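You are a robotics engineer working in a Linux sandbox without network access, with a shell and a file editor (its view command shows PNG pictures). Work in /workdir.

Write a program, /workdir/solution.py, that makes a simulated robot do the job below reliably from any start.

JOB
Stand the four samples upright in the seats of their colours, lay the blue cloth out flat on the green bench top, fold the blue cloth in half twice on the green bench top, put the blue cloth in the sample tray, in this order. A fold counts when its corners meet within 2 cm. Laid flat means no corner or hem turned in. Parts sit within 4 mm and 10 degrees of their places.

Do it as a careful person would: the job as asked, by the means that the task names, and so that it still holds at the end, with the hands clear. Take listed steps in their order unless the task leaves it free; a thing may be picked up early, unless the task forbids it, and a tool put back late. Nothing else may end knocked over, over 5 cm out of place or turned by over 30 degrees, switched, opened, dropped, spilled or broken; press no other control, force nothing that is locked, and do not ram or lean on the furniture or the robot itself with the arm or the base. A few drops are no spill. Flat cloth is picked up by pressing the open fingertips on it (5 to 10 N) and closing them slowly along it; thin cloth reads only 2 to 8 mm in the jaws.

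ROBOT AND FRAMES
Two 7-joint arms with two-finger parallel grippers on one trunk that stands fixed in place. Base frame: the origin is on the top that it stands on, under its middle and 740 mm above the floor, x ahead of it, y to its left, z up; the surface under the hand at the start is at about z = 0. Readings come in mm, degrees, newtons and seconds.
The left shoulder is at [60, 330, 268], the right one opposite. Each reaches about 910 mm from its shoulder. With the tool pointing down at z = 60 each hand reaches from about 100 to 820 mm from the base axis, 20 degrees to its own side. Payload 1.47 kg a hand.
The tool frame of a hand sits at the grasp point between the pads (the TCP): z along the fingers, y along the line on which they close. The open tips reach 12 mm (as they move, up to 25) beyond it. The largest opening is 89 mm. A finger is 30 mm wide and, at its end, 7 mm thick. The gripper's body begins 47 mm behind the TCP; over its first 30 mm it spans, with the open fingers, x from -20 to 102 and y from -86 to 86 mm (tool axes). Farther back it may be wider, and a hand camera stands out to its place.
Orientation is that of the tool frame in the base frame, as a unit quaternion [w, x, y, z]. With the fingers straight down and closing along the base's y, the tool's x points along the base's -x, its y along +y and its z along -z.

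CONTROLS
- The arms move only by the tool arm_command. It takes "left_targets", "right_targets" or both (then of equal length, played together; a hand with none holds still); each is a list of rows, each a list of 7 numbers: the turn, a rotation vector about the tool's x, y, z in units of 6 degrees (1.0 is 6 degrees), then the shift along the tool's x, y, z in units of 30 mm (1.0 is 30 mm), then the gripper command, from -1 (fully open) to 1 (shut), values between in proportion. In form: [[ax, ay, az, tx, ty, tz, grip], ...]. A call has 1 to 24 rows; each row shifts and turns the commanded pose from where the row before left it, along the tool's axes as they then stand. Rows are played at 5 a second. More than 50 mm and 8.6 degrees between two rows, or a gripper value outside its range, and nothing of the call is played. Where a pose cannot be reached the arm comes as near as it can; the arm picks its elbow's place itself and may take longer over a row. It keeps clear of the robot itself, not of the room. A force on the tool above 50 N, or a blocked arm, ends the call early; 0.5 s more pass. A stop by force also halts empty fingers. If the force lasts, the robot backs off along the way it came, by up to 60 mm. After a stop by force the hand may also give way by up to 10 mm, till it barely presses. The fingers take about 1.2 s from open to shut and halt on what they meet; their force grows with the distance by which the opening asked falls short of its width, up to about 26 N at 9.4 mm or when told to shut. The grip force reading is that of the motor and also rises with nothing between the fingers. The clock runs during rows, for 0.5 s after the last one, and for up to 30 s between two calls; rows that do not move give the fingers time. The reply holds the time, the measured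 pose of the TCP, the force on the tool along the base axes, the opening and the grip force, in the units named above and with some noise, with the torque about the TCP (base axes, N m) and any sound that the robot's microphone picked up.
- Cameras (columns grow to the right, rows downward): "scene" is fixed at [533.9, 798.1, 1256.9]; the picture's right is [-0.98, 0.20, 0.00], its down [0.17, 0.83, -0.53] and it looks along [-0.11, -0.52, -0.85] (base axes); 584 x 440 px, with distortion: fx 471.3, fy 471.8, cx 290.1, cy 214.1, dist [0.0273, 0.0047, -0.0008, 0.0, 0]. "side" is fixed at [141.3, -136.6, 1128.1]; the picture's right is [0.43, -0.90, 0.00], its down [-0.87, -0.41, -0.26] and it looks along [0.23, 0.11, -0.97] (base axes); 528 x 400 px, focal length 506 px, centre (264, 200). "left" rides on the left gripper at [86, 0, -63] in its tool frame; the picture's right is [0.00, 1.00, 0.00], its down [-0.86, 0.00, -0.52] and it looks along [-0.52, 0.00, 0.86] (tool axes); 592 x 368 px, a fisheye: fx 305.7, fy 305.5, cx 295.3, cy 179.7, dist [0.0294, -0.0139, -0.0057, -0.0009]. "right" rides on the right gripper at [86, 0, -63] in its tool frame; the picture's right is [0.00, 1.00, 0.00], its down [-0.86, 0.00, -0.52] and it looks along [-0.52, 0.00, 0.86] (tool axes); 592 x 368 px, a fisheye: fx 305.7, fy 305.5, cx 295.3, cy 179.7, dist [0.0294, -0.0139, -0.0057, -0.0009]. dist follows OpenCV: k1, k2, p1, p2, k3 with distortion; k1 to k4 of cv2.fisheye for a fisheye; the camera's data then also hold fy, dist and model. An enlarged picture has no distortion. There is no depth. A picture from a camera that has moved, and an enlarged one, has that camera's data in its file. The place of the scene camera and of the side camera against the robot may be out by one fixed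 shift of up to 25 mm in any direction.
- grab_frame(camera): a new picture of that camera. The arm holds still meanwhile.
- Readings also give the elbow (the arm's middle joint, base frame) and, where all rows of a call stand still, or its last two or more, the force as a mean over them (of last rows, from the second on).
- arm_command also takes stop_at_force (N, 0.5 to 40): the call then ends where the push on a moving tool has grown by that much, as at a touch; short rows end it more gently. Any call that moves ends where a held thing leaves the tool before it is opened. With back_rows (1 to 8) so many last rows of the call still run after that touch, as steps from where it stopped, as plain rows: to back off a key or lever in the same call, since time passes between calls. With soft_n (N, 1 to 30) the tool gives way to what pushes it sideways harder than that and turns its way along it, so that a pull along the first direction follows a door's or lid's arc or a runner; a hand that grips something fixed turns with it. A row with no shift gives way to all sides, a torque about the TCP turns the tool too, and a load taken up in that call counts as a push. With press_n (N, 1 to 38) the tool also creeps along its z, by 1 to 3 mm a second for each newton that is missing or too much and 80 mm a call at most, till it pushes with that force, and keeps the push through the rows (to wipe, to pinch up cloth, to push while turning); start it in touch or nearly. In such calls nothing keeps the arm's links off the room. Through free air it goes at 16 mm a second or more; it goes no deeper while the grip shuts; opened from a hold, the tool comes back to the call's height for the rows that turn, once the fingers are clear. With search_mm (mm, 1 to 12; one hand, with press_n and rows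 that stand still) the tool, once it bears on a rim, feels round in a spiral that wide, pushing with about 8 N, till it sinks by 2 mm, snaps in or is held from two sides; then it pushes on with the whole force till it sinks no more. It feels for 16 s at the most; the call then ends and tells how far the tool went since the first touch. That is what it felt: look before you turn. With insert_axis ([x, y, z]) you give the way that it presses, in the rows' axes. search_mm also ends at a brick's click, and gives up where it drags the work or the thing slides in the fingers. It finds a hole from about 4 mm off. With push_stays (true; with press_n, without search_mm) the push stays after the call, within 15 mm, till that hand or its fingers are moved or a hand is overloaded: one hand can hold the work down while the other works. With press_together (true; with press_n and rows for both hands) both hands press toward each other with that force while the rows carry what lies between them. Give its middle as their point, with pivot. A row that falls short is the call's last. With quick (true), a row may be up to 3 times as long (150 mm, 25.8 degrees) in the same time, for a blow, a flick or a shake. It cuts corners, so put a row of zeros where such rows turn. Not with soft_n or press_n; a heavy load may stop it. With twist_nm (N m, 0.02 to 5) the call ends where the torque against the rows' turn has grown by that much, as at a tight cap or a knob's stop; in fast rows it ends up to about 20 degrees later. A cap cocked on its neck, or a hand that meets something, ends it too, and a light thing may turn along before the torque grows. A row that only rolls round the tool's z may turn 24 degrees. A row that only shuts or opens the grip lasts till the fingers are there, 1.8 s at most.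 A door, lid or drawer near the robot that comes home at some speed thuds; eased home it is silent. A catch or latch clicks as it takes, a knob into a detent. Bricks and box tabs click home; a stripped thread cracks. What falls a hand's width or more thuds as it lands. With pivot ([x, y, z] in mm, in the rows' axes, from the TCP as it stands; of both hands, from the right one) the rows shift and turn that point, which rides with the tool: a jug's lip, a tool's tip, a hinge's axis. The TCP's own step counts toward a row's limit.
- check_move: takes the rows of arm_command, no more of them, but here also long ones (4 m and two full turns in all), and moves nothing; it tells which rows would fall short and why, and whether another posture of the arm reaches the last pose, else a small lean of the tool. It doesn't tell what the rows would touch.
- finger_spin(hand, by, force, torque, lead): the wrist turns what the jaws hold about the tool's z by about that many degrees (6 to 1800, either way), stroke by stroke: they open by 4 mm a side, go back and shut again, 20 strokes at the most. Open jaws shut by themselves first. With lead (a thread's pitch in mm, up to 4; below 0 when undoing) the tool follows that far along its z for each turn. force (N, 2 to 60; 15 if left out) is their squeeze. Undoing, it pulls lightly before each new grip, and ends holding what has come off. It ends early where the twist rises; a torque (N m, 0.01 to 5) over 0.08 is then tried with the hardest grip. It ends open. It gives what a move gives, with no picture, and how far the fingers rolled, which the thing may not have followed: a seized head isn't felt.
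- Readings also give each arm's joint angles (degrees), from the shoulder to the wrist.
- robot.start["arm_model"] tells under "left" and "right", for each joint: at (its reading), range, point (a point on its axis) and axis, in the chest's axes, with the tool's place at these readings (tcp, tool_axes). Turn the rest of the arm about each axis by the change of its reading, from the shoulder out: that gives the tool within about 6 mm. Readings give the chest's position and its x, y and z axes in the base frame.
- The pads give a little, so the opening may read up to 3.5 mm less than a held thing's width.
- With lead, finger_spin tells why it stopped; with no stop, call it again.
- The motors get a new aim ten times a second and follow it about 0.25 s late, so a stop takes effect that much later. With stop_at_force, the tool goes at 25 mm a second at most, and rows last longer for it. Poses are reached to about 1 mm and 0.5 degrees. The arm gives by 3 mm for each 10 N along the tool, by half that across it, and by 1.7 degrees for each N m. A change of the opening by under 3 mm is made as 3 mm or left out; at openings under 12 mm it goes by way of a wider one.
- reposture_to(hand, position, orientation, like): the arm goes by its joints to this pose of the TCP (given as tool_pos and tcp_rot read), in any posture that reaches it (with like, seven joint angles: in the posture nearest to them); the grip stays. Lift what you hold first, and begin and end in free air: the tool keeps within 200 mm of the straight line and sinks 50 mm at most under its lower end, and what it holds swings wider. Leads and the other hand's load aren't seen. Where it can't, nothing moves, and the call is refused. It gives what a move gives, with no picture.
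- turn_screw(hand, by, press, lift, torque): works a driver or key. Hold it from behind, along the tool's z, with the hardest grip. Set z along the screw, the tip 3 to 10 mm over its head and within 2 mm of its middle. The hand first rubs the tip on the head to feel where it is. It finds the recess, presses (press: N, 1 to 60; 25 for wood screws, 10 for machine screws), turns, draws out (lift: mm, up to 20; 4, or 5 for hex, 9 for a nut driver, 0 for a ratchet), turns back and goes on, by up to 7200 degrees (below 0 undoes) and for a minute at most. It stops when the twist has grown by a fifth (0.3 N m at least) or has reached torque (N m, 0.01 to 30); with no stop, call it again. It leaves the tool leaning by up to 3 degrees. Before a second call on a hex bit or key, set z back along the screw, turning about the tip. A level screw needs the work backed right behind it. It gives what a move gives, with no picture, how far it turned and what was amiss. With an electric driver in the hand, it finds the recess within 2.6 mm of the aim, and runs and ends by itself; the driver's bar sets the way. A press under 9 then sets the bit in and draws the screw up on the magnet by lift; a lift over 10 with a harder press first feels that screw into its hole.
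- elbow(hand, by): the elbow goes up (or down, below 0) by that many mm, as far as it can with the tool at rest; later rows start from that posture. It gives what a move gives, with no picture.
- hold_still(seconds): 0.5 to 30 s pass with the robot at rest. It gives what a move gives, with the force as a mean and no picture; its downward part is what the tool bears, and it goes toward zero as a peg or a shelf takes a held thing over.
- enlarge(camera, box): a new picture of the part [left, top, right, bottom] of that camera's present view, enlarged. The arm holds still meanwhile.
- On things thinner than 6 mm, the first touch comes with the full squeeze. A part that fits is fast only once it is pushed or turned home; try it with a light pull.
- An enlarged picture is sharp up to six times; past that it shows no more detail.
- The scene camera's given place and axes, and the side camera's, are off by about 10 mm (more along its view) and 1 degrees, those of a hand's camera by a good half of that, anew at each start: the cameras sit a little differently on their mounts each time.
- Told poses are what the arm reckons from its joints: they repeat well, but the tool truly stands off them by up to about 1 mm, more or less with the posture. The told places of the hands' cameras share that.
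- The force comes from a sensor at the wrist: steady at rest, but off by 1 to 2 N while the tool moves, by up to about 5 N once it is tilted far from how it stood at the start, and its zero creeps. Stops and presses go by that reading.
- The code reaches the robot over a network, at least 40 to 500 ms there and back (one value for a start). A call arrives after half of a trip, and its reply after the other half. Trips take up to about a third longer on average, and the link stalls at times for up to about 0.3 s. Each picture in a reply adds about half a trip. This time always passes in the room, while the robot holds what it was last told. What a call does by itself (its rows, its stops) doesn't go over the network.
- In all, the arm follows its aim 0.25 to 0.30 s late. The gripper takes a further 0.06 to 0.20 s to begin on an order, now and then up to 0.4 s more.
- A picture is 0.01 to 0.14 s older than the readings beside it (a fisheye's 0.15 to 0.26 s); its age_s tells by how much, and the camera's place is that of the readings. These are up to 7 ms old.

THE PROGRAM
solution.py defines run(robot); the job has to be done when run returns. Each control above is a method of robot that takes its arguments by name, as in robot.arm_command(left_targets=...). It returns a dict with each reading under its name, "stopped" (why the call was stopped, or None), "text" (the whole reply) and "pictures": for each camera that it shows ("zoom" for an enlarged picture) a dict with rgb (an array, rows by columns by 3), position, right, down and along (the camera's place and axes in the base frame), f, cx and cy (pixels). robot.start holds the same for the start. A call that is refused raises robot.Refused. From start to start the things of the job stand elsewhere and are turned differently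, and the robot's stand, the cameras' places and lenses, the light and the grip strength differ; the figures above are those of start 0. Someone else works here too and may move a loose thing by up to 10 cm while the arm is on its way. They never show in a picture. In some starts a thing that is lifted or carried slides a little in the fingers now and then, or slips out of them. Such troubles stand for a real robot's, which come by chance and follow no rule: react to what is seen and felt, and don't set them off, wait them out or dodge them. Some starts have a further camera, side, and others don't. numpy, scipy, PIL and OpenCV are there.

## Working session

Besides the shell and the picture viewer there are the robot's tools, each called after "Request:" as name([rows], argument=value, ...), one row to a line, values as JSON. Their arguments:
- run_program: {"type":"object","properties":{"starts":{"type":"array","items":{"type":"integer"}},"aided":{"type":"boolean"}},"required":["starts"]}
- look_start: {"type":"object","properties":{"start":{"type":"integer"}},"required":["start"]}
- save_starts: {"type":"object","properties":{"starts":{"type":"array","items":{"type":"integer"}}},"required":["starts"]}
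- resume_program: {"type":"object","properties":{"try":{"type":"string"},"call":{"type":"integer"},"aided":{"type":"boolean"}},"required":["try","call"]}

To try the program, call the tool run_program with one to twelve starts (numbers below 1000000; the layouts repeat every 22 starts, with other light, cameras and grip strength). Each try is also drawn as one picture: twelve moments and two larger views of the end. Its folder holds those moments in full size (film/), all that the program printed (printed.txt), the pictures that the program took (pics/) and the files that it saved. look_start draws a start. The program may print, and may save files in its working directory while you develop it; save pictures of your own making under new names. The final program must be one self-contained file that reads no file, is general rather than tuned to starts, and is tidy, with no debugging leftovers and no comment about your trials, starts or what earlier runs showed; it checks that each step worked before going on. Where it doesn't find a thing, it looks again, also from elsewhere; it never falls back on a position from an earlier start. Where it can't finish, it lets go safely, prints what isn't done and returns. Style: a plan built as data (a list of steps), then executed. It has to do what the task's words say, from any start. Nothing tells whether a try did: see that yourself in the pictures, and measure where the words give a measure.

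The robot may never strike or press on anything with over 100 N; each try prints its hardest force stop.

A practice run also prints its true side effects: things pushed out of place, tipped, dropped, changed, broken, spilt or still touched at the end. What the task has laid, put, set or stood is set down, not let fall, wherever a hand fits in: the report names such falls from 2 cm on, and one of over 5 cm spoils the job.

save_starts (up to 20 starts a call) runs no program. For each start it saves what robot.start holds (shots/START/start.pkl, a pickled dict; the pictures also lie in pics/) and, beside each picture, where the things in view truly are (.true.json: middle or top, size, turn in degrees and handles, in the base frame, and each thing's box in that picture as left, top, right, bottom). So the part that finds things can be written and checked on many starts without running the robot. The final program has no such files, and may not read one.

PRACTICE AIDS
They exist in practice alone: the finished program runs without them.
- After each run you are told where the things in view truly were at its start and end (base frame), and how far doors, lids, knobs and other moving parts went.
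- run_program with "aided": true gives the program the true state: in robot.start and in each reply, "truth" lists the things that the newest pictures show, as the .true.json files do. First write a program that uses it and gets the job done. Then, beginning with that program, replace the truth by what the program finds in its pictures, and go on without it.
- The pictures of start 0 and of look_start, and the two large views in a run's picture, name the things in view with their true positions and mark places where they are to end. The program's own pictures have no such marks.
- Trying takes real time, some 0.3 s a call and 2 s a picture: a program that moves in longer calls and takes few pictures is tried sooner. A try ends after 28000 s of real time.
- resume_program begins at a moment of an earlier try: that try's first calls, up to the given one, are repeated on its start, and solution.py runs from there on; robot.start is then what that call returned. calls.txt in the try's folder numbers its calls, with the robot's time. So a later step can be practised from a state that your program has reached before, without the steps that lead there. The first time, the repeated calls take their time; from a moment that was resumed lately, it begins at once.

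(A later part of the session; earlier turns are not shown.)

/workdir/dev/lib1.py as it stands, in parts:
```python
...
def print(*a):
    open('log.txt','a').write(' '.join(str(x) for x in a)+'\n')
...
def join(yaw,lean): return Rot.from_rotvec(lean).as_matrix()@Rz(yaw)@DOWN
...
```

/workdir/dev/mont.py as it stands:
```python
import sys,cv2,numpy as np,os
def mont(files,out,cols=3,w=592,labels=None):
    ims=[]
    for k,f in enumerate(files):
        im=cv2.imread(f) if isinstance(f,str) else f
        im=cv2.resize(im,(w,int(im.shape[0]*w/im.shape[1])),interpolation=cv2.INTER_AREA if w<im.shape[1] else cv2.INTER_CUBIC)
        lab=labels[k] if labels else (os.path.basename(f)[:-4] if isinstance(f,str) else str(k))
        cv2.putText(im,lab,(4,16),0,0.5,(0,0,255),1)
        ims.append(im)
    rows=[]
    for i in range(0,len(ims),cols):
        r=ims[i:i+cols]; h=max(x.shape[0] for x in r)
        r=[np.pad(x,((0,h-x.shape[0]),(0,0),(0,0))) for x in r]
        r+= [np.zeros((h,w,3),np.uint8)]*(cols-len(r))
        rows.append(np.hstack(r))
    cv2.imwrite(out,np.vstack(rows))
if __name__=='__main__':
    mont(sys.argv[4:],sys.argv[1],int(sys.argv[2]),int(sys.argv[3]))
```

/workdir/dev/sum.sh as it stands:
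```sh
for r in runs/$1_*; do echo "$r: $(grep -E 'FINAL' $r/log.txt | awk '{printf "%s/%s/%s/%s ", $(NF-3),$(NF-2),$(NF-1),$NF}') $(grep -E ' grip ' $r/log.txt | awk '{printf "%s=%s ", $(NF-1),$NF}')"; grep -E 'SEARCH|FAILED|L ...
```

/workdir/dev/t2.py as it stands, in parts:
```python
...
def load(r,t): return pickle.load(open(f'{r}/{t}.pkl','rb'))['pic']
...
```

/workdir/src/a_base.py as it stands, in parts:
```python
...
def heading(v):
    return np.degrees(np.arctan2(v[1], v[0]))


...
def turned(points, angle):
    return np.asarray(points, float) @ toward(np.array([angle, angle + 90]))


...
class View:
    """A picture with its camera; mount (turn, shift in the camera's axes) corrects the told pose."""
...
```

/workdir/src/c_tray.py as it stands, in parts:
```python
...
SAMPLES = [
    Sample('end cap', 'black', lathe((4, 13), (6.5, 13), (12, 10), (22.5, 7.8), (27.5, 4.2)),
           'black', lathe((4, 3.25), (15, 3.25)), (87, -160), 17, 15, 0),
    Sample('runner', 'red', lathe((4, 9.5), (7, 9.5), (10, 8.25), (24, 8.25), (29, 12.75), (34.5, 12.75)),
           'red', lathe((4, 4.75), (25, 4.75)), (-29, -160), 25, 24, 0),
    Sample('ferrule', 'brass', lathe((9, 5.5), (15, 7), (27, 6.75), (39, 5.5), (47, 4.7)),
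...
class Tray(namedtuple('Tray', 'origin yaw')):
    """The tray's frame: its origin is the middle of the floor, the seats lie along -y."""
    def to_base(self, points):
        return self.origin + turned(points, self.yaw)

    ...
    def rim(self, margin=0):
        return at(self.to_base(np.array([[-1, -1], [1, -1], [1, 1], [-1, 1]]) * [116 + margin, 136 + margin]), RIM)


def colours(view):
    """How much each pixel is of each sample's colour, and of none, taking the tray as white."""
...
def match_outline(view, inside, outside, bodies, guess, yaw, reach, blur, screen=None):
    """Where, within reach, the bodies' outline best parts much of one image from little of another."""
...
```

Request:
run_program(starts=[40,46,50,53,54,61,47,48,55,60], aided=true)

```text
start 40: the program ran to its end; ended at 156 s after 91 calls; force stops 0; side effects: none; picture: runs/037_start40/film.png
truly, at the start (base frame, mm): green handle middle [269.0, 638.0, 30.0], turned -8.0 degrees; red runner middle [251.0, 544.0, 20.0], turned -8.0 degrees; brass ferrule middle [161.0, 552.0, 27.0], turned -8.0 degrees; black end cap middle [179.0, 645.0, 16.0], turned -8.0 degrees; blue cloth middle [184.0, -102.0, 25.0], its own corners [[182.0, -102.0, 1.0], [248.0, -196.0, 28.0], [190.0, -179.0, 30.0], [68.0, -38.0, 1.0]], 24% lying open; green bench top top [345.0, 195.0, 0.0], turned -90.0 degrees; sample tray top [215.0, 615.0, 4.0], turned -8.0 degrees; sample tray middle [211.0, 585.0, 14.0], turned -8.0 degrees
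truly, at the end (base frame, mm): green handle middle [106.0, 468.0, 31.0], turned -10.0 degrees; red runner middle [163.0, 460.0, 21.0], turned -6.0 degrees; brass ferrule middle [221.0, 452.0, 28.0], turned -7.0 degrees; black end cap middle [278.0, 444.0, 17.0], turned -7.0 degrees; blue cloth middle [184.0, -102.0, 25.0], its own corners [[182.0, -102.0, 1.0], [248.0, -196.0, 28.0], [190.0, -179.0, 30.0], [68.0, -38.0, 1.0]], 24% lying open; green bench top top [345.0, 195.0, 0.0], turned -90.0 degrees; sample tray top [215.0, 614.0, 4.0], turned -8.0 degrees; sample tray middle [210.0, 585.0, 14.0], turned -8.0 degrees

start 46: the program ran to its end; ended at 166 s after 63 calls; force stops 0; side effects: sm tip is still touched; picture: runs/037_start46/film.png
truly, at the start (base frame, mm): green handle middle [154.0, 689.0, 30.0], turned 38.0 degrees; red runner middle [209.0, 612.0, 20.0], turned 38.0 degrees; brass ferrule middle [141.0, 552.0, 27.0], turned 38.0 degrees; black end cap middle [86.0, 630.0, 16.0], turned 38.0 degrees; blue cloth middle [229.0, -89.0, 20.0], its own corners [[209.0, -85.0, 1.0], [250.0, -206.0, 5.0], [254.0, -166.0, 41.0], [125.0, 22.0, 2.0]], 26% lying open; green bench top top [345.0, 245.0, 0.0], turned -90.0 degrees; sample tray top [133.0, 635.0, 4.0], turned 38.0 degrees; sample tray middle [152.0, 611.0, 14.0], turned 38.0 degrees
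truly, at the end (base frame, mm): green handle middle [155.0, 693.0, 30.0], turned 38.0 degrees; red runner middle [211.0, 495.0, 21.0], turned 40.0 degrees; brass ferrule middle [256.0, 529.0, 28.0], turned 42.0 degrees; black end cap middle [302.0, 566.0, 17.0], turned 60.0 degrees; blue cloth middle [229.0, -89.0, 20.0], its own corners [[209.0, -85.0, 1.0], [250.0, -206.0, 5.0], [254.0, -166.0, 41.0], [125.0, 22.0, 2.0]], 26% lying open; green bench top top [345.0, 245.0, 0.0], turned -90.0 degrees; sample tray top [135.0, 638.0, 4.0], turned 38.0 degrees; sample tray middle [154.0, 615.0, 14.0], turned 38.0 degrees; brass weight middle [210.0, 420.0, -292.0], turned -90.0 degrees

start 50: the program ran to its end; ended at 148 s after 87 calls; force stops 0; side effects: none; picture: runs/037_start50/film.png
truly, at the start (base frame, mm): green handle middle [226.0, 604.0, 30.0], turned -52.0 degrees; red runner middle [148.0, 550.0, 20.0], turned -53.0 degrees; brass ferrule middle [89.0, 618.0, 27.0], turned -52.0 degrees; black end cap middle [167.0, 672.0, 16.0], turned -52.0 degrees; blue cloth middle [216.0, -97.0, 24.0], its own corners [[213.0, -100.0, 3.0], [248.0, -190.0, 25.0], [156.0, -162.0, 3.0], [126.0, 23.0, 2.0]], 23% lying open; green bench top top [345.0, 245.0, 0.0], turned -90.0 degrees; sample tray top [172.0, 625.0, 4.0], turned -52.0 degrees; sample tray middle [148.0, 607.0, 14.0], turned -52.0 degrees
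truly, at the end (base frame, mm): green handle middle [-8.0, 597.0, 31.0], turned -142.0 degrees; red runner middle [27.0, 551.0, 21.0], turned -52.0 degrees; brass ferrule middle [63.0, 504.0, 28.0], turned -51.0 degrees; black end cap middle [97.0, 459.0, 17.0], turned -52.0 degrees; blue cloth middle [216.0, -97.0, 24.0], its own corners [[213.0, -100.0, 3.0], [248.0, -190.0, 25.0], [156.0, -162.0, 3.0], [126.0, 23.0, 2.0]], 23% lying open; green bench top top [345.0, 245.0, 0.0], turned -90.0 degrees; sample tray top [172.0, 625.0, 4.0], turned -53.0 degrees; sample tray middle [148.0, 607.0, 14.0], turned -53.0 degrees

start 53: the program ran to its end; ended at 172 s after 94 calls; force stops 0; side effects: none; picture: runs/037_start53/film.png
truly, at the start (base frame, mm): green handle middle [267.0, 494.0, 30.0], turned -99.0 degrees; red runner middle [174.0, 514.0, 20.0], turned -99.0 degrees; brass ferrule middle [183.0, 604.0, 27.0], turned -99.0 degrees; black end cap middle [276.0, 584.0, 16.0], turned -99.0 degrees; blue cloth middle [137.0, -79.0, 24.0], its own corners [[156.0, -78.0, 1.0], [148.0, -187.0, 31.0], [162.0, -126.0, 59.0], [86.0, 54.0, 2.0]], 21% lying open; green bench top top [295.0, 245.0, 0.0], turned -90.0 degrees; sample tray top [245.0, 548.0, 4.0], turned -99.0 degrees; sample tray middle [215.0, 553.0, 14.0], turned -99.0 degrees
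truly, at the end (base frame, mm): green handle middle [102.0, 659.0, 31.0], turned 169.0 degrees; red runner middle [91.0, 602.0, 21.0], turned -100.0 degrees; brass ferrule middle [82.0, 545.0, 28.0], turned -99.0 degrees; black end cap middle [73.0, 488.0, 17.0], turned -98.0 degrees; blue cloth middle [137.0, -79.0, 24.0], its own corners [[156.0, -78.0, 1.0], [148.0, -187.0, 31.0], [162.0, -126.0, 59.0], [86.0, 54.0, 2.0]], 21% lying open; green bench top top [295.0, 245.0, 0.0], turned -90.0 degrees; sample tray top [245.0, 548.0, 4.0], turned -99.0 degrees; sample tray middle [215.0, 553.0, 14.0], turned -99.0 degrees

start 54: the program ran to its end; ended at 162 s after 87 calls; force stops 0; side effects: none; picture: runs/037_start54/film.png
truly, at the start (base frame, mm): green handle middle [374.0, 457.0, 30.0], turned -86.0 degrees; red runner middle [279.0, 456.0, 20.0], turned -86.0 degrees; brass ferrule middle [268.0, 545.0, 27.0], turned -86.0 degrees; black end cap middle [363.0, 547.0, 16.0], turned -86.0 degrees; blue cloth middle [178.0, -177.0, 21.0], its own corners [[189.0, -170.0, 4.0], [249.0, -283.0, 14.0], [209.0, -248.0, 37.0], [70.0, -134.0, 1.0]], 23% lying open; green bench top top [345.0, 195.0, 0.0], turned -90.0 degrees; sample tray top [341.0, 505.0, 4.0], turned -86.0 degrees
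truly, at the end (base frame, mm): green handle middle [175.0, 579.0, 31.0], turned -177.0 degrees; red runner middle [179.0, 522.0, 21.0], turned -84.0 degrees; brass ferrule middle [183.0, 463.0, 28.0], turned -85.0 degrees; black end cap middle [186.0, 406.0, 17.0], turned -85.0 degrees; blue cloth middle [178.0, -177.0, 21.0], its own corners [[189.0, -170.0, 4.0], [249.0, -283.0, 14.0], [209.0, -248.0, 37.0], [70.0, -134.0, 1.0]], 23% lying open; green bench top top [345.0, 195.0, 0.0], turned -90.0 degrees; sample tray top [340.0, 504.0, 4.0], turned -86.0 degrees; sample tray middle [310.0, 502.0, 14.0], turned -86.0 degrees

start 61: the program ran to its end; ended at 160 s after 90 calls; force stops 0; side effects: none; picture: runs/037_start61/film.png
truly, at the start (base frame, mm): green handle middle [414.0, 417.0, 30.0], turned -75.0 degrees; red runner middle [320.0, 398.0, 20.0], turned -76.0 degrees; brass ferrule middle [293.0, 484.0, 27.0], turned -75.0 degrees; black end cap middle [386.0, 503.0, 16.0], turned -75.0 degrees; blue cloth middle [185.0, -157.0, 23.0], its own corners [[192.0, -152.0, 1.0], [260.0, -250.0, 26.0], [202.0, -231.0, 47.0], [85.0, -96.0, 1.0]], 23% lying open; green bench top top [345.0, 195.0, 0.0], turned -90.0 degrees; sample tray top [372.0, 458.0, 4.0], turned -75.0 degrees; sample tray middle [343.0, 450.0, 14.0], turned -75.0 degrees
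truly, at the end (base frame, mm): green handle middle [196.0, 502.0, 31.0], turned -167.0 degrees; red runner middle [210.0, 446.0, 21.0], turned -76.0 degrees; brass ferrule middle [224.0, 389.0, 28.0], turned -76.0 degrees; black end cap middle [239.0, 333.0, 17.0], turned -76.0 degrees; blue cloth middle [185.0, -157.0, 23.0], its own corners [[192.0, -152.0, 1.0], [260.0, -250.0, 26.0], [202.0, -231.0, 47.0], [85.0, -96.0, 1.0]], 23% lying open; green bench top top [345.0, 195.0, 0.0], turned -90.0 degrees; sample tray top [372.0, 458.0, 4.0], turned -76.0 degrees; sample tray middle [343.0, 450.0, 14.0], turned -76.0 degrees

start 47: the program ran to its end; ended at 175 s after 91 calls; force stops 0; side effects: none; picture: runs/037_start47/film.png
truly, at the start (base frame, mm): green handle middle [58.0, 554.0, 30.0], turned -161.0 degrees; red runner middle [31.0, 646.0, 20.0], turned -161.0 degrees; brass ferrule middle [114.0, 680.0, 27.0], turned -161.0 degrees; black end cap middle [141.0, 589.0, 16.0], turned -161.0 degrees; blue cloth middle [171.0, -41.0, 23.0], its own corners [[192.0, -47.0, 9.0], [187.0, -146.0, 29.0], [211.0, -95.0, 53.0], [71.0, 73.0, 2.0]], 23% lying open; green bench top top [295.0, 245.0, 0.0], turned -90.0 degrees; sample tray top [95.0, 599.0, 4.0], turned -161.0 degrees; sample tray middle [85.0, 627.0, 14.0], turned -161.0 degrees
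truly, at the end (base frame, mm): green handle middle [126.0, 779.0, 31.0], turned 19.0 degrees; red runner middle [71.0, 760.0, 21.0], turned -161.0 degrees; brass ferrule middle [16.0, 741.0, 28.0], turned -160.0 degrees; black end cap middle [-40.0, 722.0, 17.0], turned -161.0 degrees; blue cloth middle [171.0, -41.0, 23.0], its own corners [[192.0, -47.0, 9.0], [187.0, -146.0, 29.0], [211.0, -95.0, 53.0], [71.0, 73.0, 2.0]], 23% lying open; green bench top top [295.0, 245.0, 0.0], turned -90.0 degrees; sample tray top [94.0, 599.0, 4.0], turned -161.0 degrees; sample tray middle [85.0, 627.0, 14.0], turned -161.0 degrees

start 48: the program ran to its end; ended at 157 s after 94 calls; force stops 0; side effects: none; picture: runs/037_start48/film.png
truly, at the start (base frame, mm): green handle middle [290.0, 652.0, 30.0], turned -87.0 degrees; red runner middle [195.0, 651.0, 20.0], turned -87.0 degrees; brass ferrule middle [184.0, 741.0, 27.0], turned -87.0 degrees; black end cap middle [280.0, 741.0, 16.0], turned -87.0 degrees; blue cloth middle [133.0, -165.0, 22.0], its own corners [[142.0, -166.0, 1.0], [189.0, -252.0, 28.0], [119.0, -257.0, 1.0], [19.0, -88.0, 1.0]], 26% lying open; green bench top top [295.0, 245.0, 0.0], turned -90.0 degrees; sample tray top [257.0, 700.0, 4.0], turned -87.0 degrees; sample tray middle [227.0, 698.0, 14.0], turned -87.0 degrees
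truly, at the end (base frame, mm): green handle middle [93.0, 776.0, 31.0], turned -177.0 degrees; red runner middle [96.0, 718.0, 21.0], turned -86.0 degrees; brass ferrule middle [100.0, 660.0, 28.0], turned -86.0 degrees; black end cap middle [104.0, 602.0, 17.0], turned -86.0 degrees; blue cloth middle [133.0, -165.0, 22.0], its own corners [[142.0, -166.0, 1.0], [189.0, -252.0, 28.0], [119.0, -257.0, 1.0], [19.0, -88.0, 1.0]], 26% lying open; green bench top top [295.0, 245.0, 0.0], turned -90.0 degrees; sample tray top [258.0, 699.0, 4.0], turned -86.0 degrees; sample tray middle [228.0, 697.0, 14.0], turned -86.0 degrees

start 55: the program ran to its end; ended at 159 s after 88 calls; force stops 0; side effects: none; picture: runs/037_start55/film.png
truly, at the start (base frame, mm): green handle middle [219.0, 400.0, 30.0], turned -175.0 degrees; red runner middle [215.0, 495.0, 20.0], turned -175.0 degrees; brass ferrule middle [304.0, 508.0, 27.0], turned -175.0 degrees; black end cap middle [308.0, 413.0, 16.0], turned -175.0 degrees; blue cloth middle [58.0, -173.0, 23.0], its own corners [[52.0, -179.0, 1.0], [114.0, -257.0, 28.0], [100.0, -235.0, 47.0], [-75.0, -101.0, 1.0]], 24% lying open; green bench top top [295.0, 145.0, 0.0], turned -90.0 degrees; sample tray top [266.0, 434.0, 4.0], turned -175.0 degrees
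truly, at the end (base frame, mm): green handle middle [345.0, 602.0, 31.0], turned 3.0 degrees; red runner middle [287.0, 597.0, 21.0], turned -174.0 degrees; brass ferrule middle [229.0, 593.0, 28.0], turned -175.0 degrees; black end cap middle [171.0, 589.0, 17.0], turned -174.0 degrees; blue cloth middle [58.0, -173.0, 23.0], its own corners [[52.0, -179.0, 1.0], [114.0, -257.0, 28.0], [100.0, -235.0, 47.0], [-75.0, -101.0, 1.0]], 24% lying open; green bench top top [295.0, 145.0, 0.0], turned -90.0 degrees; sample tray top [269.0, 435.0, 4.0], turned -176.0 degrees; sample tray middle [267.0, 465.0, 14.0], turned -176.0 degrees

start 60: the program ran to its end; ended at 162 s after 83 calls; force stops 0; side effects: sm handle is still touched; picture: runs/037_start60/film.png
truly, at the start (base frame, mm): green handle middle [92.0, 682.0, 30.0], turned 107.0 degrees; red runner middle [184.0, 705.0, 20.0], turned 107.0 degrees; brass ferrule middle [215.0, 621.0, 27.0], turned 107.0 degrees; black end cap middle [123.0, 597.0, 16.0], turned 107.0 degrees; blue cloth middle [183.0, -162.0, 22.0], its own corners [[167.0, -187.0, 1.0], [266.0, -264.0, 14.0], [246.0, -202.0, 54.0], [48.0, -87.0, 2.0]], 22% lying open; green bench top top [345.0, 195.0, 0.0], turned -90.0 degrees; sample tray top [135.0, 643.0, 4.0], turned 107.0 degrees; sample tray middle [164.0, 652.0, 14.0], turned 107.0 degrees
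truly, at the end (base frame, mm): green handle middle [318.0, 609.0, 105.0], turned -162.0 degrees; red runner middle [296.0, 663.0, 21.0], turned 107.0 degrees; brass ferrule middle [279.0, 718.0, 28.0], turned 107.0 degrees; black end cap middle [261.0, 774.0, 17.0], turned 107.0 degrees; blue cloth middle [183.0, -162.0, 22.0], its own corners [[167.0, -187.0, 1.0], [266.0, -264.0, 14.0], [246.0, -202.0, 54.0], [48.0, -87.0, 2.0]], 22% lying open; green bench top top [345.0, 195.0, 0.0], turned -90.0 degrees; sample tray top [134.0, 643.0, 4.0], turned 107.0 degrees; sample tray middle [163.0, 652.0, 14.0], turned 107.0 degrees
```

```bash
cd /workdir && sh dev/sum.sh 037
```

```text
runs/037_start40: [-0.04,-0.16]/5.0/0/1.00 [-0.15,-0.32]/5.0/0/2.0 [0.40,-0.17]/5.0/0/1.00 [0.30,-0.34]/5.0/0/-2.0  (270,0)=2.2 (260,-10)=6.4 (260,-5)=3.7 (270,-15)=8.6 
runs/037_start46:  (270,0)=4.2 (270,0)=4.8 (260,0)=4.0 
#29 SEARCHED t85 ([301,564,40],[-1,1,8],17.6)
#63 SEARCHED t165 ([256,528,68],[1,2,6],10.9)
#63 FAILED t165 ([256,528,68],[1,2,6],10.9)
    raise Failure('held')
<run_path>.Failure: held
runs/037_start47: [0.26,-0.52]/5.0/0/0.00 [-1.06,-0.31]/5.0/0/0.00 [-0.87,-0.25]/5.0/0/1.00 [-1.25,-0.37]/5.0/0/0.00  (90,0)=1.33 (90,0)=1.10 (80,0)=0.65 (0,0)=18.2 
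#33 SEARCHED t81 ([-40,721,40],[2,2,8],18.0)
runs/037_start48: [-0.88,-0.32]/5.0/0/0.00 [-1.16,-0.21]/5.0/0/0.00 [-1.02,-0.27]/5.0/0/0.00 [-1.22,0.84]/5.0/0/-1.00  (270,0)=4.6 (270,0)=4.9 (280,0)=4.3 (270,0)=4.1 
runs/037_start50: [0.51,0.20]/5.0/0/1.00 [0.90,-0.34]/5.0/0/1.00 [2.1,0.13]/5.0/0/2.0 [1.10,-0.61]/5.0/0/1.00  (270,-20)=11.7 (270,0)=3.1 (280,-10)=7.2 (270,0)=4.5 
runs/037_start53: [-0.59,-0.08]/5.0/0/1.00 [0.00,-0.14]/5.0/0/-1.00 [-0.29,-0.11]/5.0/0/0.00 [-0.02,1.81]/5.0/0/-2.0  (80,-20)=37.1 (270,0)=5.3 (280,0)=4.9 (270,0)=4.5 
#31   STOPPED stopped in row 4 (left hand): the arm was blocked (arm near the robot's body); the commanded pose is now the measured one
#31 SEARCHED t66 ([69,491,40],[0,0,0],17.6)
runs/037_start54: [0.12,-0.39]/5.0/0/1.00 [-0.09,0.71]/5.0/0/2.0 [1.05,0.59]/5.0/0/1.00 [0.77,0.70]/5.0/0/-1.00  (270,-15)=9.0 (270,0)=2.7 (280,-10)=6.9 (270,0)=4.5 
runs/037_start55: [0.12,-0.39]/5.0/0/2.0 [-0.16,-0.28]/5.0/0/2.0 [-0.02,-0.34]/5.0/0/1.00 [-0.37,-1.23]/5.0/0/-1.00  (90,0)=3.4 (90,0)=3.0 (80,0)=2.5 (270,-15)=13.3 
#63   STOPPED stopped in row 4 (left hand): it sank and bears again, or is held from two sides; the commanded pose is now the measured one
#63 SEARCHED t116 ([228,592,50],[0,0,0],15.1)
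runs/037_start60:  (90,0)=3.6 (90,0)=3.0 (100,0)=2.2 (180,0)=16.7 
#68   STOPPED stopped in row 4 (left hand): it sank and bears again, or is held from two sides; the commanded pose is now the measured one
#68 SEARCHED t136 ([279,719,49],[0,-1,1],15.3)
#83 FAILED t162 ([318,610,129],[0,-1,0],26.4)
    raise Failure('held')
<run_path>.Failure: held
runs/037_start61: [1.36,0.78]/5.0/0/0.00 [0.71,-0.02]/5.0/0/0.00 [1.40,-0.22]/5.0/0/0.00 [0.98,-0.05]/5.0/0/-1.00  (270,-10)=5.7 (270,-5)=3.2 (280,-10)=5.4 (270,0)=4.3 
```

```bash
cd /workdir && grep -vE 'sample|ends|outline' runs/037_start46/log.txt | head -32; for s in 55 60; do grep -A8 'grip ferrule' runs/037_start$s/log.txt; done; grep -A5 'grip handle' runs/037_start60/log.txt; grep -A8 'grip end' runs/037_start47/log.txt; grep -h 'seat ' runs/037*/log.txt | awk '{print $(NF-2),$(NF-1),$NF}' | sort -s -k1,1 | tr '\n' ';'
```

```text
#16 survey 24 [-0.51,-0.06,-0.06,5.2,-1.84,10.5] ([133,635],37.9) {end cap:[85.9,630] runner:[208,612] ferrule:[140,552] handle:[154,689]} {end cap:36 runner:36 ferrule:36 handle:40.0}
#16 grip end cap (270,0) 4.2
#19 hover end cap [-0.50,-0.08] 0.88
#22 gripped t56 ([86,630,40],[0,0,1],17.9)
#26 seat end cap [0.17,0.85] 0.91
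#28 lowered t66 ([301,564,51],[0,0,0],17.6)
#28    off [0.29,0.36,11.1]
#29 SEARCHED t85 ([301,564,40],[-1,1,8],17.6)
#29    off [0.29,0.86,-0.16] None
#33 seat end cap [-0.47,0.79] 0.87
#33 grip runner (270,0) 4.8
#36 hover runner [0.96,1.40] 0.95
#40 gripped t105 ([210,613,49],[0,0,0],25.9)
#44 seat runner [0.48,0.73] 0.95
#46 lowered t117 ([210,492,50],[0,0,0],25.9)
#46    off [0.62,0.06,1.42]
#50 seat runner [-0.46,0.28] 0.82
#50 grip ferrule (260,0) 4.0
#53 hover ferrule [-0.38,1.13] 0.97
#56 gripped t137 ([142,553,48],[0,0,0],15.2)
#60 seat ferrule [-0.26,0.43] 0.89
#62 lowered t148 ([256,528,68],[-1,0,1],10.9)
#62    off [0.24,0.23,19.3]
#63 SEARCHED t165 ([256,528,68],[1,2,6],10.9)
#63    off [0.64,-0.27,18.9] None
#63 FAILED t165 ([256,528,68],[1,2,6],10.9)
#63 CRASH Traceback (most recent call last):
  File "solution.py", line 719, in run
    try: _run(_Proxy(robot))
         ~~~~^^^^^^^^^^^^^^^
  File "solution.py", line 671, in trial
    for s in SAMPLES: work.stand(s)
#50 grip ferrule (80,0) 2.5
#53 hover ferrule [0.55,1.47] 0.96
#56 gripped t101 ([307,508,48],[0,0,0],15.1)
#60 seat ferrule [-0.03,0.72] 0.88
#62 lowered t109 ([225,592,64],[0,0,1],15.1)
#62    off [0.34,0.54,14.8]
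#63   STOPPED stopped in row 4 (left hand): it sank and bears again, or is held from two sides; the commanded pose is now the measured one
#63 SEARCHED t116 ([228,592,50],[0,0,0],15.1)
#63    off [3.5,0.34,0.76] stopped in row 4 (left hand): it sank and bears again, or is held from two sides; the commanded pose is now the measured one
#51 grip ferrule (100,0) 2.2
#54 hover ferrule [0.01,-0.97] 0.95
#58 gripped t117 ([216,622,48],[0,0,0],15.3)
#62 seat ferrule [3.0,0.26] 0.79
#67 lowered t130 ([283,720,63],[0,0,0],15.3)
#67    off [-0.33,-0.16,14.3]
#68   STOPPED stopped in row 4 (left hand): it sank and bears again, or is held from two sides; the commanded pose is now the measured one
#68 SEARCHED t136 ([279,719,49],[0,-1,1],15.3)
#68    off [-4.3,-0.96,0.16] stopped in row 4 (left hand): it sank and bears again, or is held from two sides; the commanded pose is now the measured one
#72 grip handle (180,0) 16.7
#75 hover handle [-4.8,-0.79] 0.71
#79 gripped t154 ([92,682,54],[0,0,0],26.4)
#83 seat handle [0.84,-4.6] 0.39
#83 FAILED t162 ([318,610,129],[0,-1,0],26.4)
#83 CRASH Traceback (most recent call last):
#16 grip end cap (90,0) 1.33
#19 hover end cap [0.30,0.52] 0.88
#23 gripped t52 ([141,588,40],[0,0,0],18.0)
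#27 seat end cap [-0.34,-0.52] 0.87
#32 lowered t63 ([-40,721,51],[0,0,0],18.0)
#32    off [-0.25,0.10,11.6]
#33 SEARCHED t81 ([-40,721,40],[2,2,8],18.0)
#33    off [-0.75,0.40,0.14] None
#37 seat end cap [-0.52,0.10] 0.84
cap [0.35,-0.01] 0.88;cap [-0.89,-0.01] 0.87;cap [0.17,0.85] 0.91;cap [-0.47,0.79] 0.87;cap [-0.34,-0.52] 0.87;cap [-0.52,0.10] 0.84;cap [-0.39,0.85] 0.83;cap [-0.56,0.63] 0.74;cap [0.67,0.25] 0.83;cap [-0.09,-0.31] 0.76;cap [0.32,1.27] 0.87;cap [0.13,1.16] 0.74;cap [-0.02,-0.06] 0.82;cap [-2.1,0.74] 0.66;cap [1.08,-1.09] 0.86;cap [-0.20,1.06] 0.82;cap [0.61,0.73] 0.76;cap [0.81,-0.31] 0.66;cap [-0.73,-0.32] 0.82;cap [-1.55,0.50] 0.73;ferrule [-0.30,-0.09] 0.91;ferrule [-0.15,-0.21] 0.81;ferrule [-0.26,0.43] 0.89;ferrule [0.35,0.55] 0.90;ferrule [-0.60,0.24] 0.91;ferrule [0.26,-0.18] 0.89;ferrule [-0.15,0.83] 0.85;ferrule [0.32,0.39] 0.93;ferrule [-0.41,-0.09] 0.84;ferrule [-0.59,0.63] 0.89;ferrule [0.05,0.42] 0.84;ferrule [0.08,0.21] 0.92;ferrule [0.20,0.42] 0.80;ferrule [-0.03,0.72] 0.88;ferrule [2.3,4.8] 0.90;ferrule [3.0,0.26] 0.79;ferrule [-3.9,-0.87] 0.83;ferrule [-0.12,0.21] 0.92;ferrule [0.25,0.32] 0.80;handle [-1.04,-0.02] 0.69;handle [1.50,-0.10] 0.60;handle [-0.06,0.55] 0.63;handle [-0.32,-0.01] 0.64;handle [-0.01,0.53] 0.75;handle [4.5,0.15] 0.68;handle [-0.55,-0.24] 0.69;handle [-1.13,-0.25] 0.71;handle [0.25,-0.19] 0.70;handle [4.6,0.33] 0.68;handle [0.16,0.13] 0.73;handle [4.8,0.37] 0.67;handle [0.64,-3.9] 0.76;handle [0.72,-0.05] 0.65;handle [0.84,-4.6] 0.39;handle [0.59,-0.12] 0.71;handle [4.1,0.14] 0.66;runner [-0.02,-0.04] 0.94;runner [-0.91,-0.31] 0.78;runner [0.48,0.73] 0.95;runner [-0.46,0.28] 0.82;runner [0.57,0.09] 0.94;runner [0.44,1.04] 0.92;runner [-0.03,0.70] 0.95;runner [-0.39,0.32] 0.82;runner [-0.53,-0.49] 0.95;runner [-0.72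,-0.43] 0.84;runner [0.10,0.15] 0.94;runner [-0.98,1.18] 0.83;runner [-0.81,0.40] 0.95;runner [-0.08,0.17] 0.74;runner [0.53,0.54] 0.95;runner [0.22,0.76] 0.93;runner [0.27,-0.21] 0.93;runner [1.42,-0.21] 0.76;runner [-0.30,0.10] 0.94;runner [-0.13,0.46] 0.72;
```

```bash
cd /workdir && python dev/mont.py v/m.png 5 330 runs/037_start46/p0{26,53,60}.jpg runs/037_start55/p0{53,60}.jpg runs/037_start60/p0{62,75,83}.jpg runs/037_start47/p027.jpg runs/037_start40/p064.jpg 2>&1 | tail -1; python - <<'E'
import pickle
for r,n in ((46,53),(46,60),(55,53),(55,60),(60,62)):
    d=pickle.load(open('runs/037_start%d/p%03d.pkl'%(r,n),'rb')); t=d['truth']['brass ferrule']; print(r,n,t['centre'],t['tilt'],t['foot_top_z'],d['pic']['position'])
E
grep -h -B3 'lowered' runs/037_start46/log.txt | tail -4; sed -n 57,63p runs/037_start46/calls.txt
```

```text
AttributeError: 'NoneType' object has no attribute 'shape'
46 53 [142.0, 554.0, 27.0] 0 [4.0, 50.0] [103.4 632.1 180.9]
46 60 [255.0, 528.0, 102.0] 0 [79.0, 125.0] [215.5 604.1 185.3]
55 53 [305.0, 508.0, 27.0] 0 [4.0, 50.0] [315.2 593.1 181.1]
55 60 [223.0, 591.0, 102.0] 0 [79.0, 125.0] [231.4 677.6 185.6]
60 62 [280.0, 718.0, 103.0] 0 [80.0, 126.0] [357.7 758.2 185.8]
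#53 hover ferrule [-0.38,1.13] 0.97
#56 gripped t137 ([142,553,48],[0,0,0],15.2)
#60 seat ferrule [-0.26,0.43] 0.89
#62 lowered t148 ([256,528,68],[-1,0,1],10.9)
57 139.1 s arm_command
58 141.8 s arm_command
59 143.2 s hold_still
60 143.7 s enlarge
61 146.4 s arm_command
62 147.7 s arm_command
63 165.4 s arm_command
```

View /workdir/v/m.png

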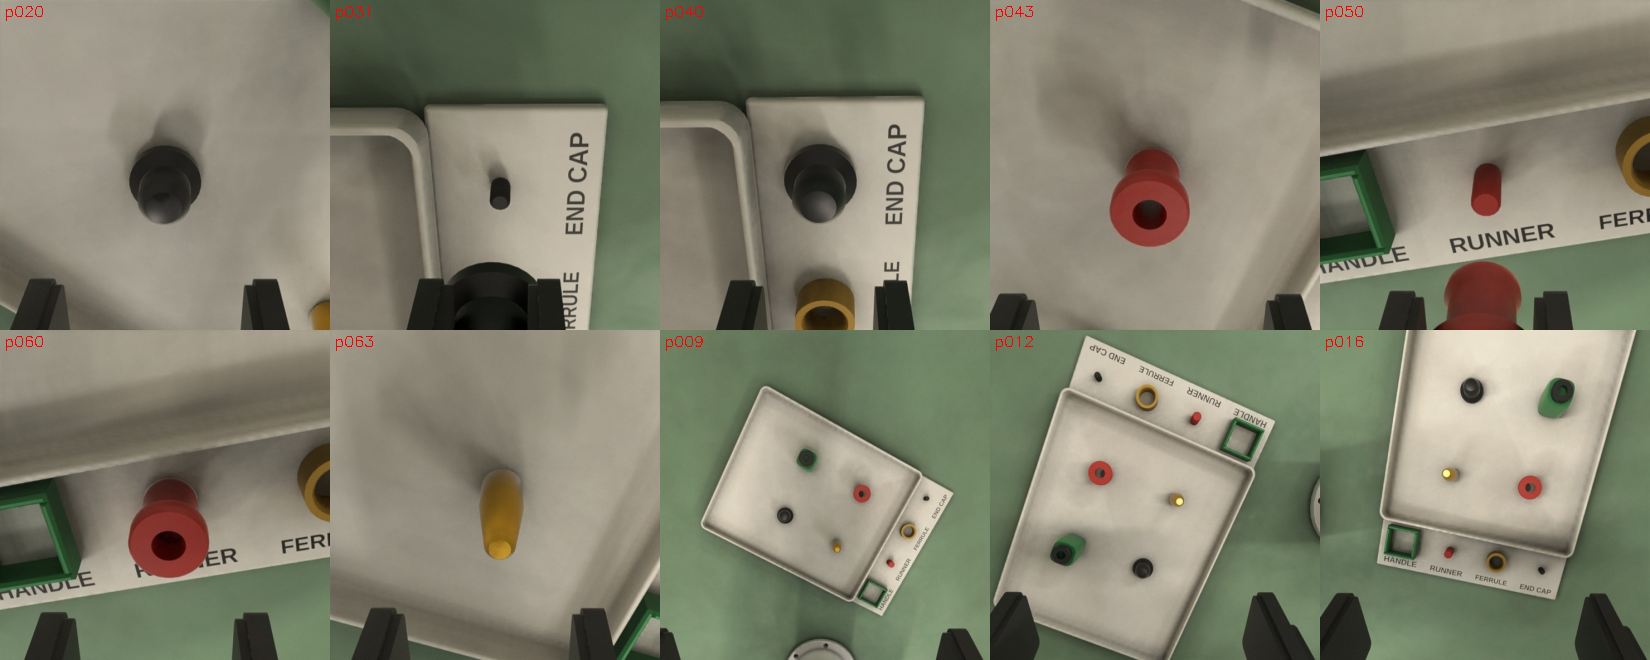

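```bash
cd /workdir && sed -i 's/^    mont(sys.argv\[4:\]/    os.path.exists(sys.argv[1]) and sys.argv[1] not in sys.argv[4:] and os.remove(sys.argv[1])\n    mont([f for f in sys.argv[4:] if os.path.exists(f)]/' dev/mont.py && python dev/mont.py v/m.png 5 330 runs/037_start46/p0{26,53,60}.jpg runs/037_start55/p0{53,60}.jpg runs/037_start60/p0{62,75,83}.jpg runs/037_start47/p027.jpg runs/037_start55/p026.jpg; grep -vE 'sample|ends|outline' runs/037_start55/log.txt | head -18
```

```text
#16 survey 23 [-0.03,-0.43,-0.29,2.5,1.12,3.0] ([267,434],185) {end cap:[309,412] runner:[217,495] ferrule:[305,507] handle:[219,400]} {end cap:183 runner:183 ferrule:183 handle:6.5}
#16 grip end cap (90,0) 3.4
#19 hover end cap [1.62,0.92] 0.87
#22 gripped t49 ([310,414,39],[0,0,0],18.0)
#26 seat end cap [1.08,-1.09] 0.86
#30 lowered t60 ([166,587,40],[0,0,0],18.0)
#30    off [-0.06,0.45,0.54]
#34 seat end cap [-0.20,1.06] 0.82
#34 grip runner (90,0) 3.0
#37 hover runner [0.47,1.52] 0.96
#40 gripped t76 ([217,496,49],[0,0,0],26.1)
#44 seat runner [0.53,0.54] 0.95
#46 lowered t85 ([282,597,50],[0,0,0],26.1)
#46    off [-0.18,0.30,1.52]
#50 seat runner [0.22,0.76] 0.93
#50 grip ferrule (80,0) 2.5
#53 hover ferrule [0.55,1.47] 0.96
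#56 gripped t101 ([307,508,48],[0,0,0],15.1)
```

View /workdir/v/m.png

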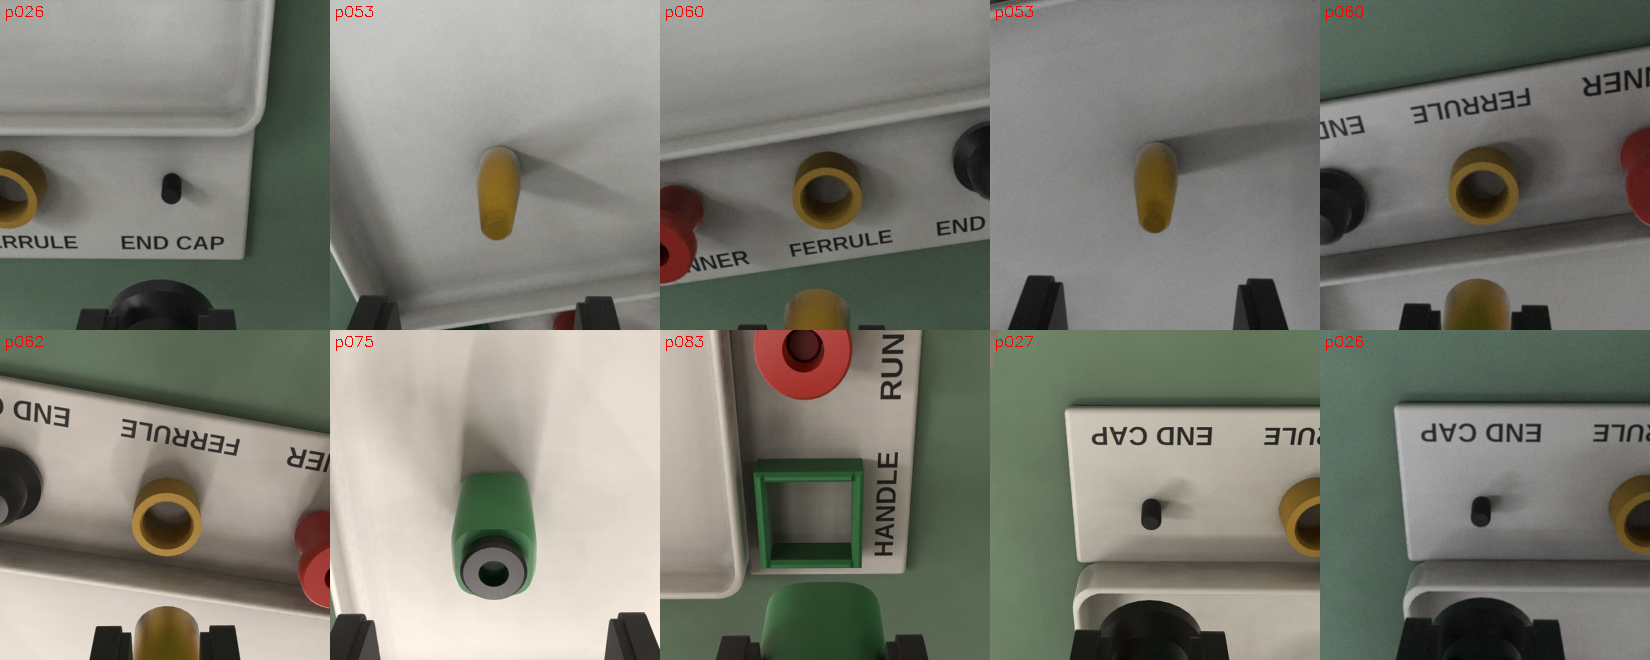

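```bash
cd /workdir && cat > dev/t7.py <<'E'
import sys,glob,pickle,re
for f in ('a_base','b_arms','c_tray'): exec(open(f'src/{f}.py').read())
N={'end cap':'black end cap','runner':'red runner','ferrule':'brass ferrule','handle':'green handle'}
def loc(view,share,colour,bodies,guess,yaw,screen,wc,wd,reaches,blur=1):
    own = share[colour] + share['black'] * (colour == 'green')
    place, score = match_outline(view, own, share['any'], bodies, guess, yaw, 12, 3, screen)
    im=wc*share[colour]+wd*share['dark']
    for reach in reaches: place,_=match_outline(view,im,im,bodies,place,yaw,reach,blur,screen)
    return place,score
D=[]
for r in sorted(glob.glob('runs/03[67]_*')):
    L=open(r+'/log.txt').read(); mount=np.array(eval(re.search(r'survey \d+ (\[.*?\])',L).group(1))); seen=set()
    for n,kind,name in re.findall(r'#(\d+) (hover|seat) ([a-z ]+) \[',L):
        d=pickle.load(open(r+'/p%03d.pkl'%int(n),'rb')); v=View(d['pic'],mount); T=d['truth']; s=[s for s in SAMPLES if s.name==name][0]
        if 'sample tray' not in T: continue
        t=T['sample tray']; tray=Tray(np.array(t['centre'][:2])+turned([0,30],t['yaw']),t['yaw'])
        if kind=='hover': D.append((r,n,name,v,s.colour,[s.body],np.array(T[N[name]]['centre'][:2]),tray.yaw,None))
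        elif name not in seen: seen.add(name); D.append((r,n,name+'S',v,s.seat_colour,[s.seat],tray.to_base(s.place),tray.yaw,tray.rim(2)))
        else: D.append((r,n,name+'I',v,s.colour,[s.body,s.seat],tray.to_base(s.place),tray.yaw,tray.rim(2)))
SH=[colours(d[3]) for d in D]
for wc,wd,re_ in ((0,1,(4,2)),(1,0,(4,2)),(1,1,(4,2)),(1,1,(2.5,1.5)),(1,0,())):
    E={}
    for (r,n,k,v,c,b,g,y,sc),sh in zip(D,SH):
        p,s=loc(v,sh,c,b,g,y,sc,wc,wd,re_); E.setdefault(k,[]).append([*turned(p-g,-heading(g-v.eye[:2])),s])
    print(wc,wd,re_); print('  ',' | '.join('%s %.1f±%.1f max %.1f/%.1f s%.2f'%(k,np.mean(e,0)[0],np.std(e,0)[0],*np.abs(e).max(0)[:2],np.min(e,0)[2]) for k,e in sorted(E.items())))
E
python dev/t7.py
```

```text
0 1 (4, 2)
   end cap -0.4±0.8 max 1.9/1.7 s0.69 | end capI 0.2±0.7 max 1.1/2.2 s0.66 | end capS -0.3±0.5 max 1.0/1.6 s0.75 | ferrule 0.1±0.8 max 1.2/1.1 s0.92 | ferruleI -0.3±0.7 max 1.3/1.5 s0.72 | ferruleS -0.7±1.1 max 4.1/1.7 s0.79 | handle 0.0±0.6 max 1.3/1.4 s0.70 | handleI -1.5±2.5 max 5.6/1.4 s0.60 | handleS -0.2±1.1 max 2.1/1.4 s0.37 | runner -0.5±0.7 max 1.7/1.1 s0.82 | runnerI -0.2±1.0 max 2.7/1.4 s0.72 | runnerS -0.3±0.8 max 1.5/2.3 s0.93
1 0 (4, 2)
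   end cap -0.6±0.8 max 2.1/1.7 s0.69 | end capI -0.2±0.6 max 1.3/2.2 s0.66 | end capS -0.4±0.5 max 1.2/1.5 s0.75 | ferrule -1.0±1.7 max 4.8/1.2 s0.92 | ferruleI 0.3±0.8 max 2.2/1.5 s0.72 | ferruleS -0.3±0.5 max 0.9/1.7 s0.79 | handle 0.5±0.5 max 1.6/1.3 s0.70 | handleI -3.6±2.6 max 6.2/1.4 s0.60 | handleS -0.4±0.8 max 1.5/1.4 s0.37 | runner -0.4±0.7 max 1.6/1.1 s0.82 | runnerI 0.2±0.7 max 1.8/1.5 s0.72 | runnerS -0.2±0.8 max 1.7/2.4 s0.93
1 1 (4, 2)
   end cap -0.5±0.8 max 2.1/1.7 s0.69 | end capI 0.1±0.6 max 1.2/2.2 s0.66 | end capS -0.4±0.5 max 1.1/1.6 s0.75 | ferrule -0.7±1.5 max 5.0/1.2 s0.92 | ferruleI 0.1±0.7 max 1.4/1.5 s0.72 | ferruleS -0.3±0.5 max 1.0/1.7 s0.79 | handle 0.3±0.6 max 1.5/1.3 s0.70 | handleI -3.6±2.3 max 6.0/1.4 s0.60 | handleS -0.4±0.8 max 1.7/1.5 s0.37 | runner -0.4±0.7 max 1.7/1.1 s0.82 | runnerI 0.1±0.7 max 1.7/1.4 s0.72 | runnerS -0.2±0.8 max 1.6/2.3 s0.93
1 1 (2.5, 1.5)
   end cap -0.5±0.8 max 2.1/1.7 s0.69 | end capI -0.3±0.9 max 2.2/2.2 s0.66 | end capS -0.4±0.5 max 1.1/1.6 s0.75 | ferrule -0.6±1.3 max 4.5/1.2 s0.92 | ferruleI 0.1±0.7 max 1.4/1.5 s0.72 | ferruleS -0.3±0.5 max 1.0/1.7 s0.79 | handle 0.3±0.6 max 1.5/1.3 s0.70 | handleI -3.6±2.3 max 6.0/1.3 s0.60 | handleS -0.4±0.8 max 1.7/1.5 s0.37 | runner -0.4±0.7 max 1.7/1.1 s0.82 | runnerI 0.1±0.7 max 1.7/1.4 s0.72 | runnerS -0.2±0.8 max 1.6/2.3 s0.93
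1 0 ()
   end cap -0.9±1.0 max 3.0/1.7 s0.69 | end capI -1.7±1.8 max 5.6/1.9 s0.66 | end capS -0.7±0.5 max 1.4/1.5 s0.75 | ferrule -1.2±1.1 max 4.1/1.3 s0.92 | ferruleI -0.7±0.7 max 2.5/1.5 s0.72 | ferruleS -0.6±0.5 max 1.4/1.9 s0.79 | handle -0.2±0.7 max 1.4/1.3 s0.70 | handleI -4.4±2.1 max 7.6/1.2 s0.60 | handleS -0.7±0.8 max 2.2/1.6 s0.37 | runner -0.6±0.8 max 1.9/1.3 s0.82 | runnerI -0.2±0.6 max 1.1/1.5 s0.72 | runnerS -0.3±0.7 max 1.5/2.5 s0.93
```

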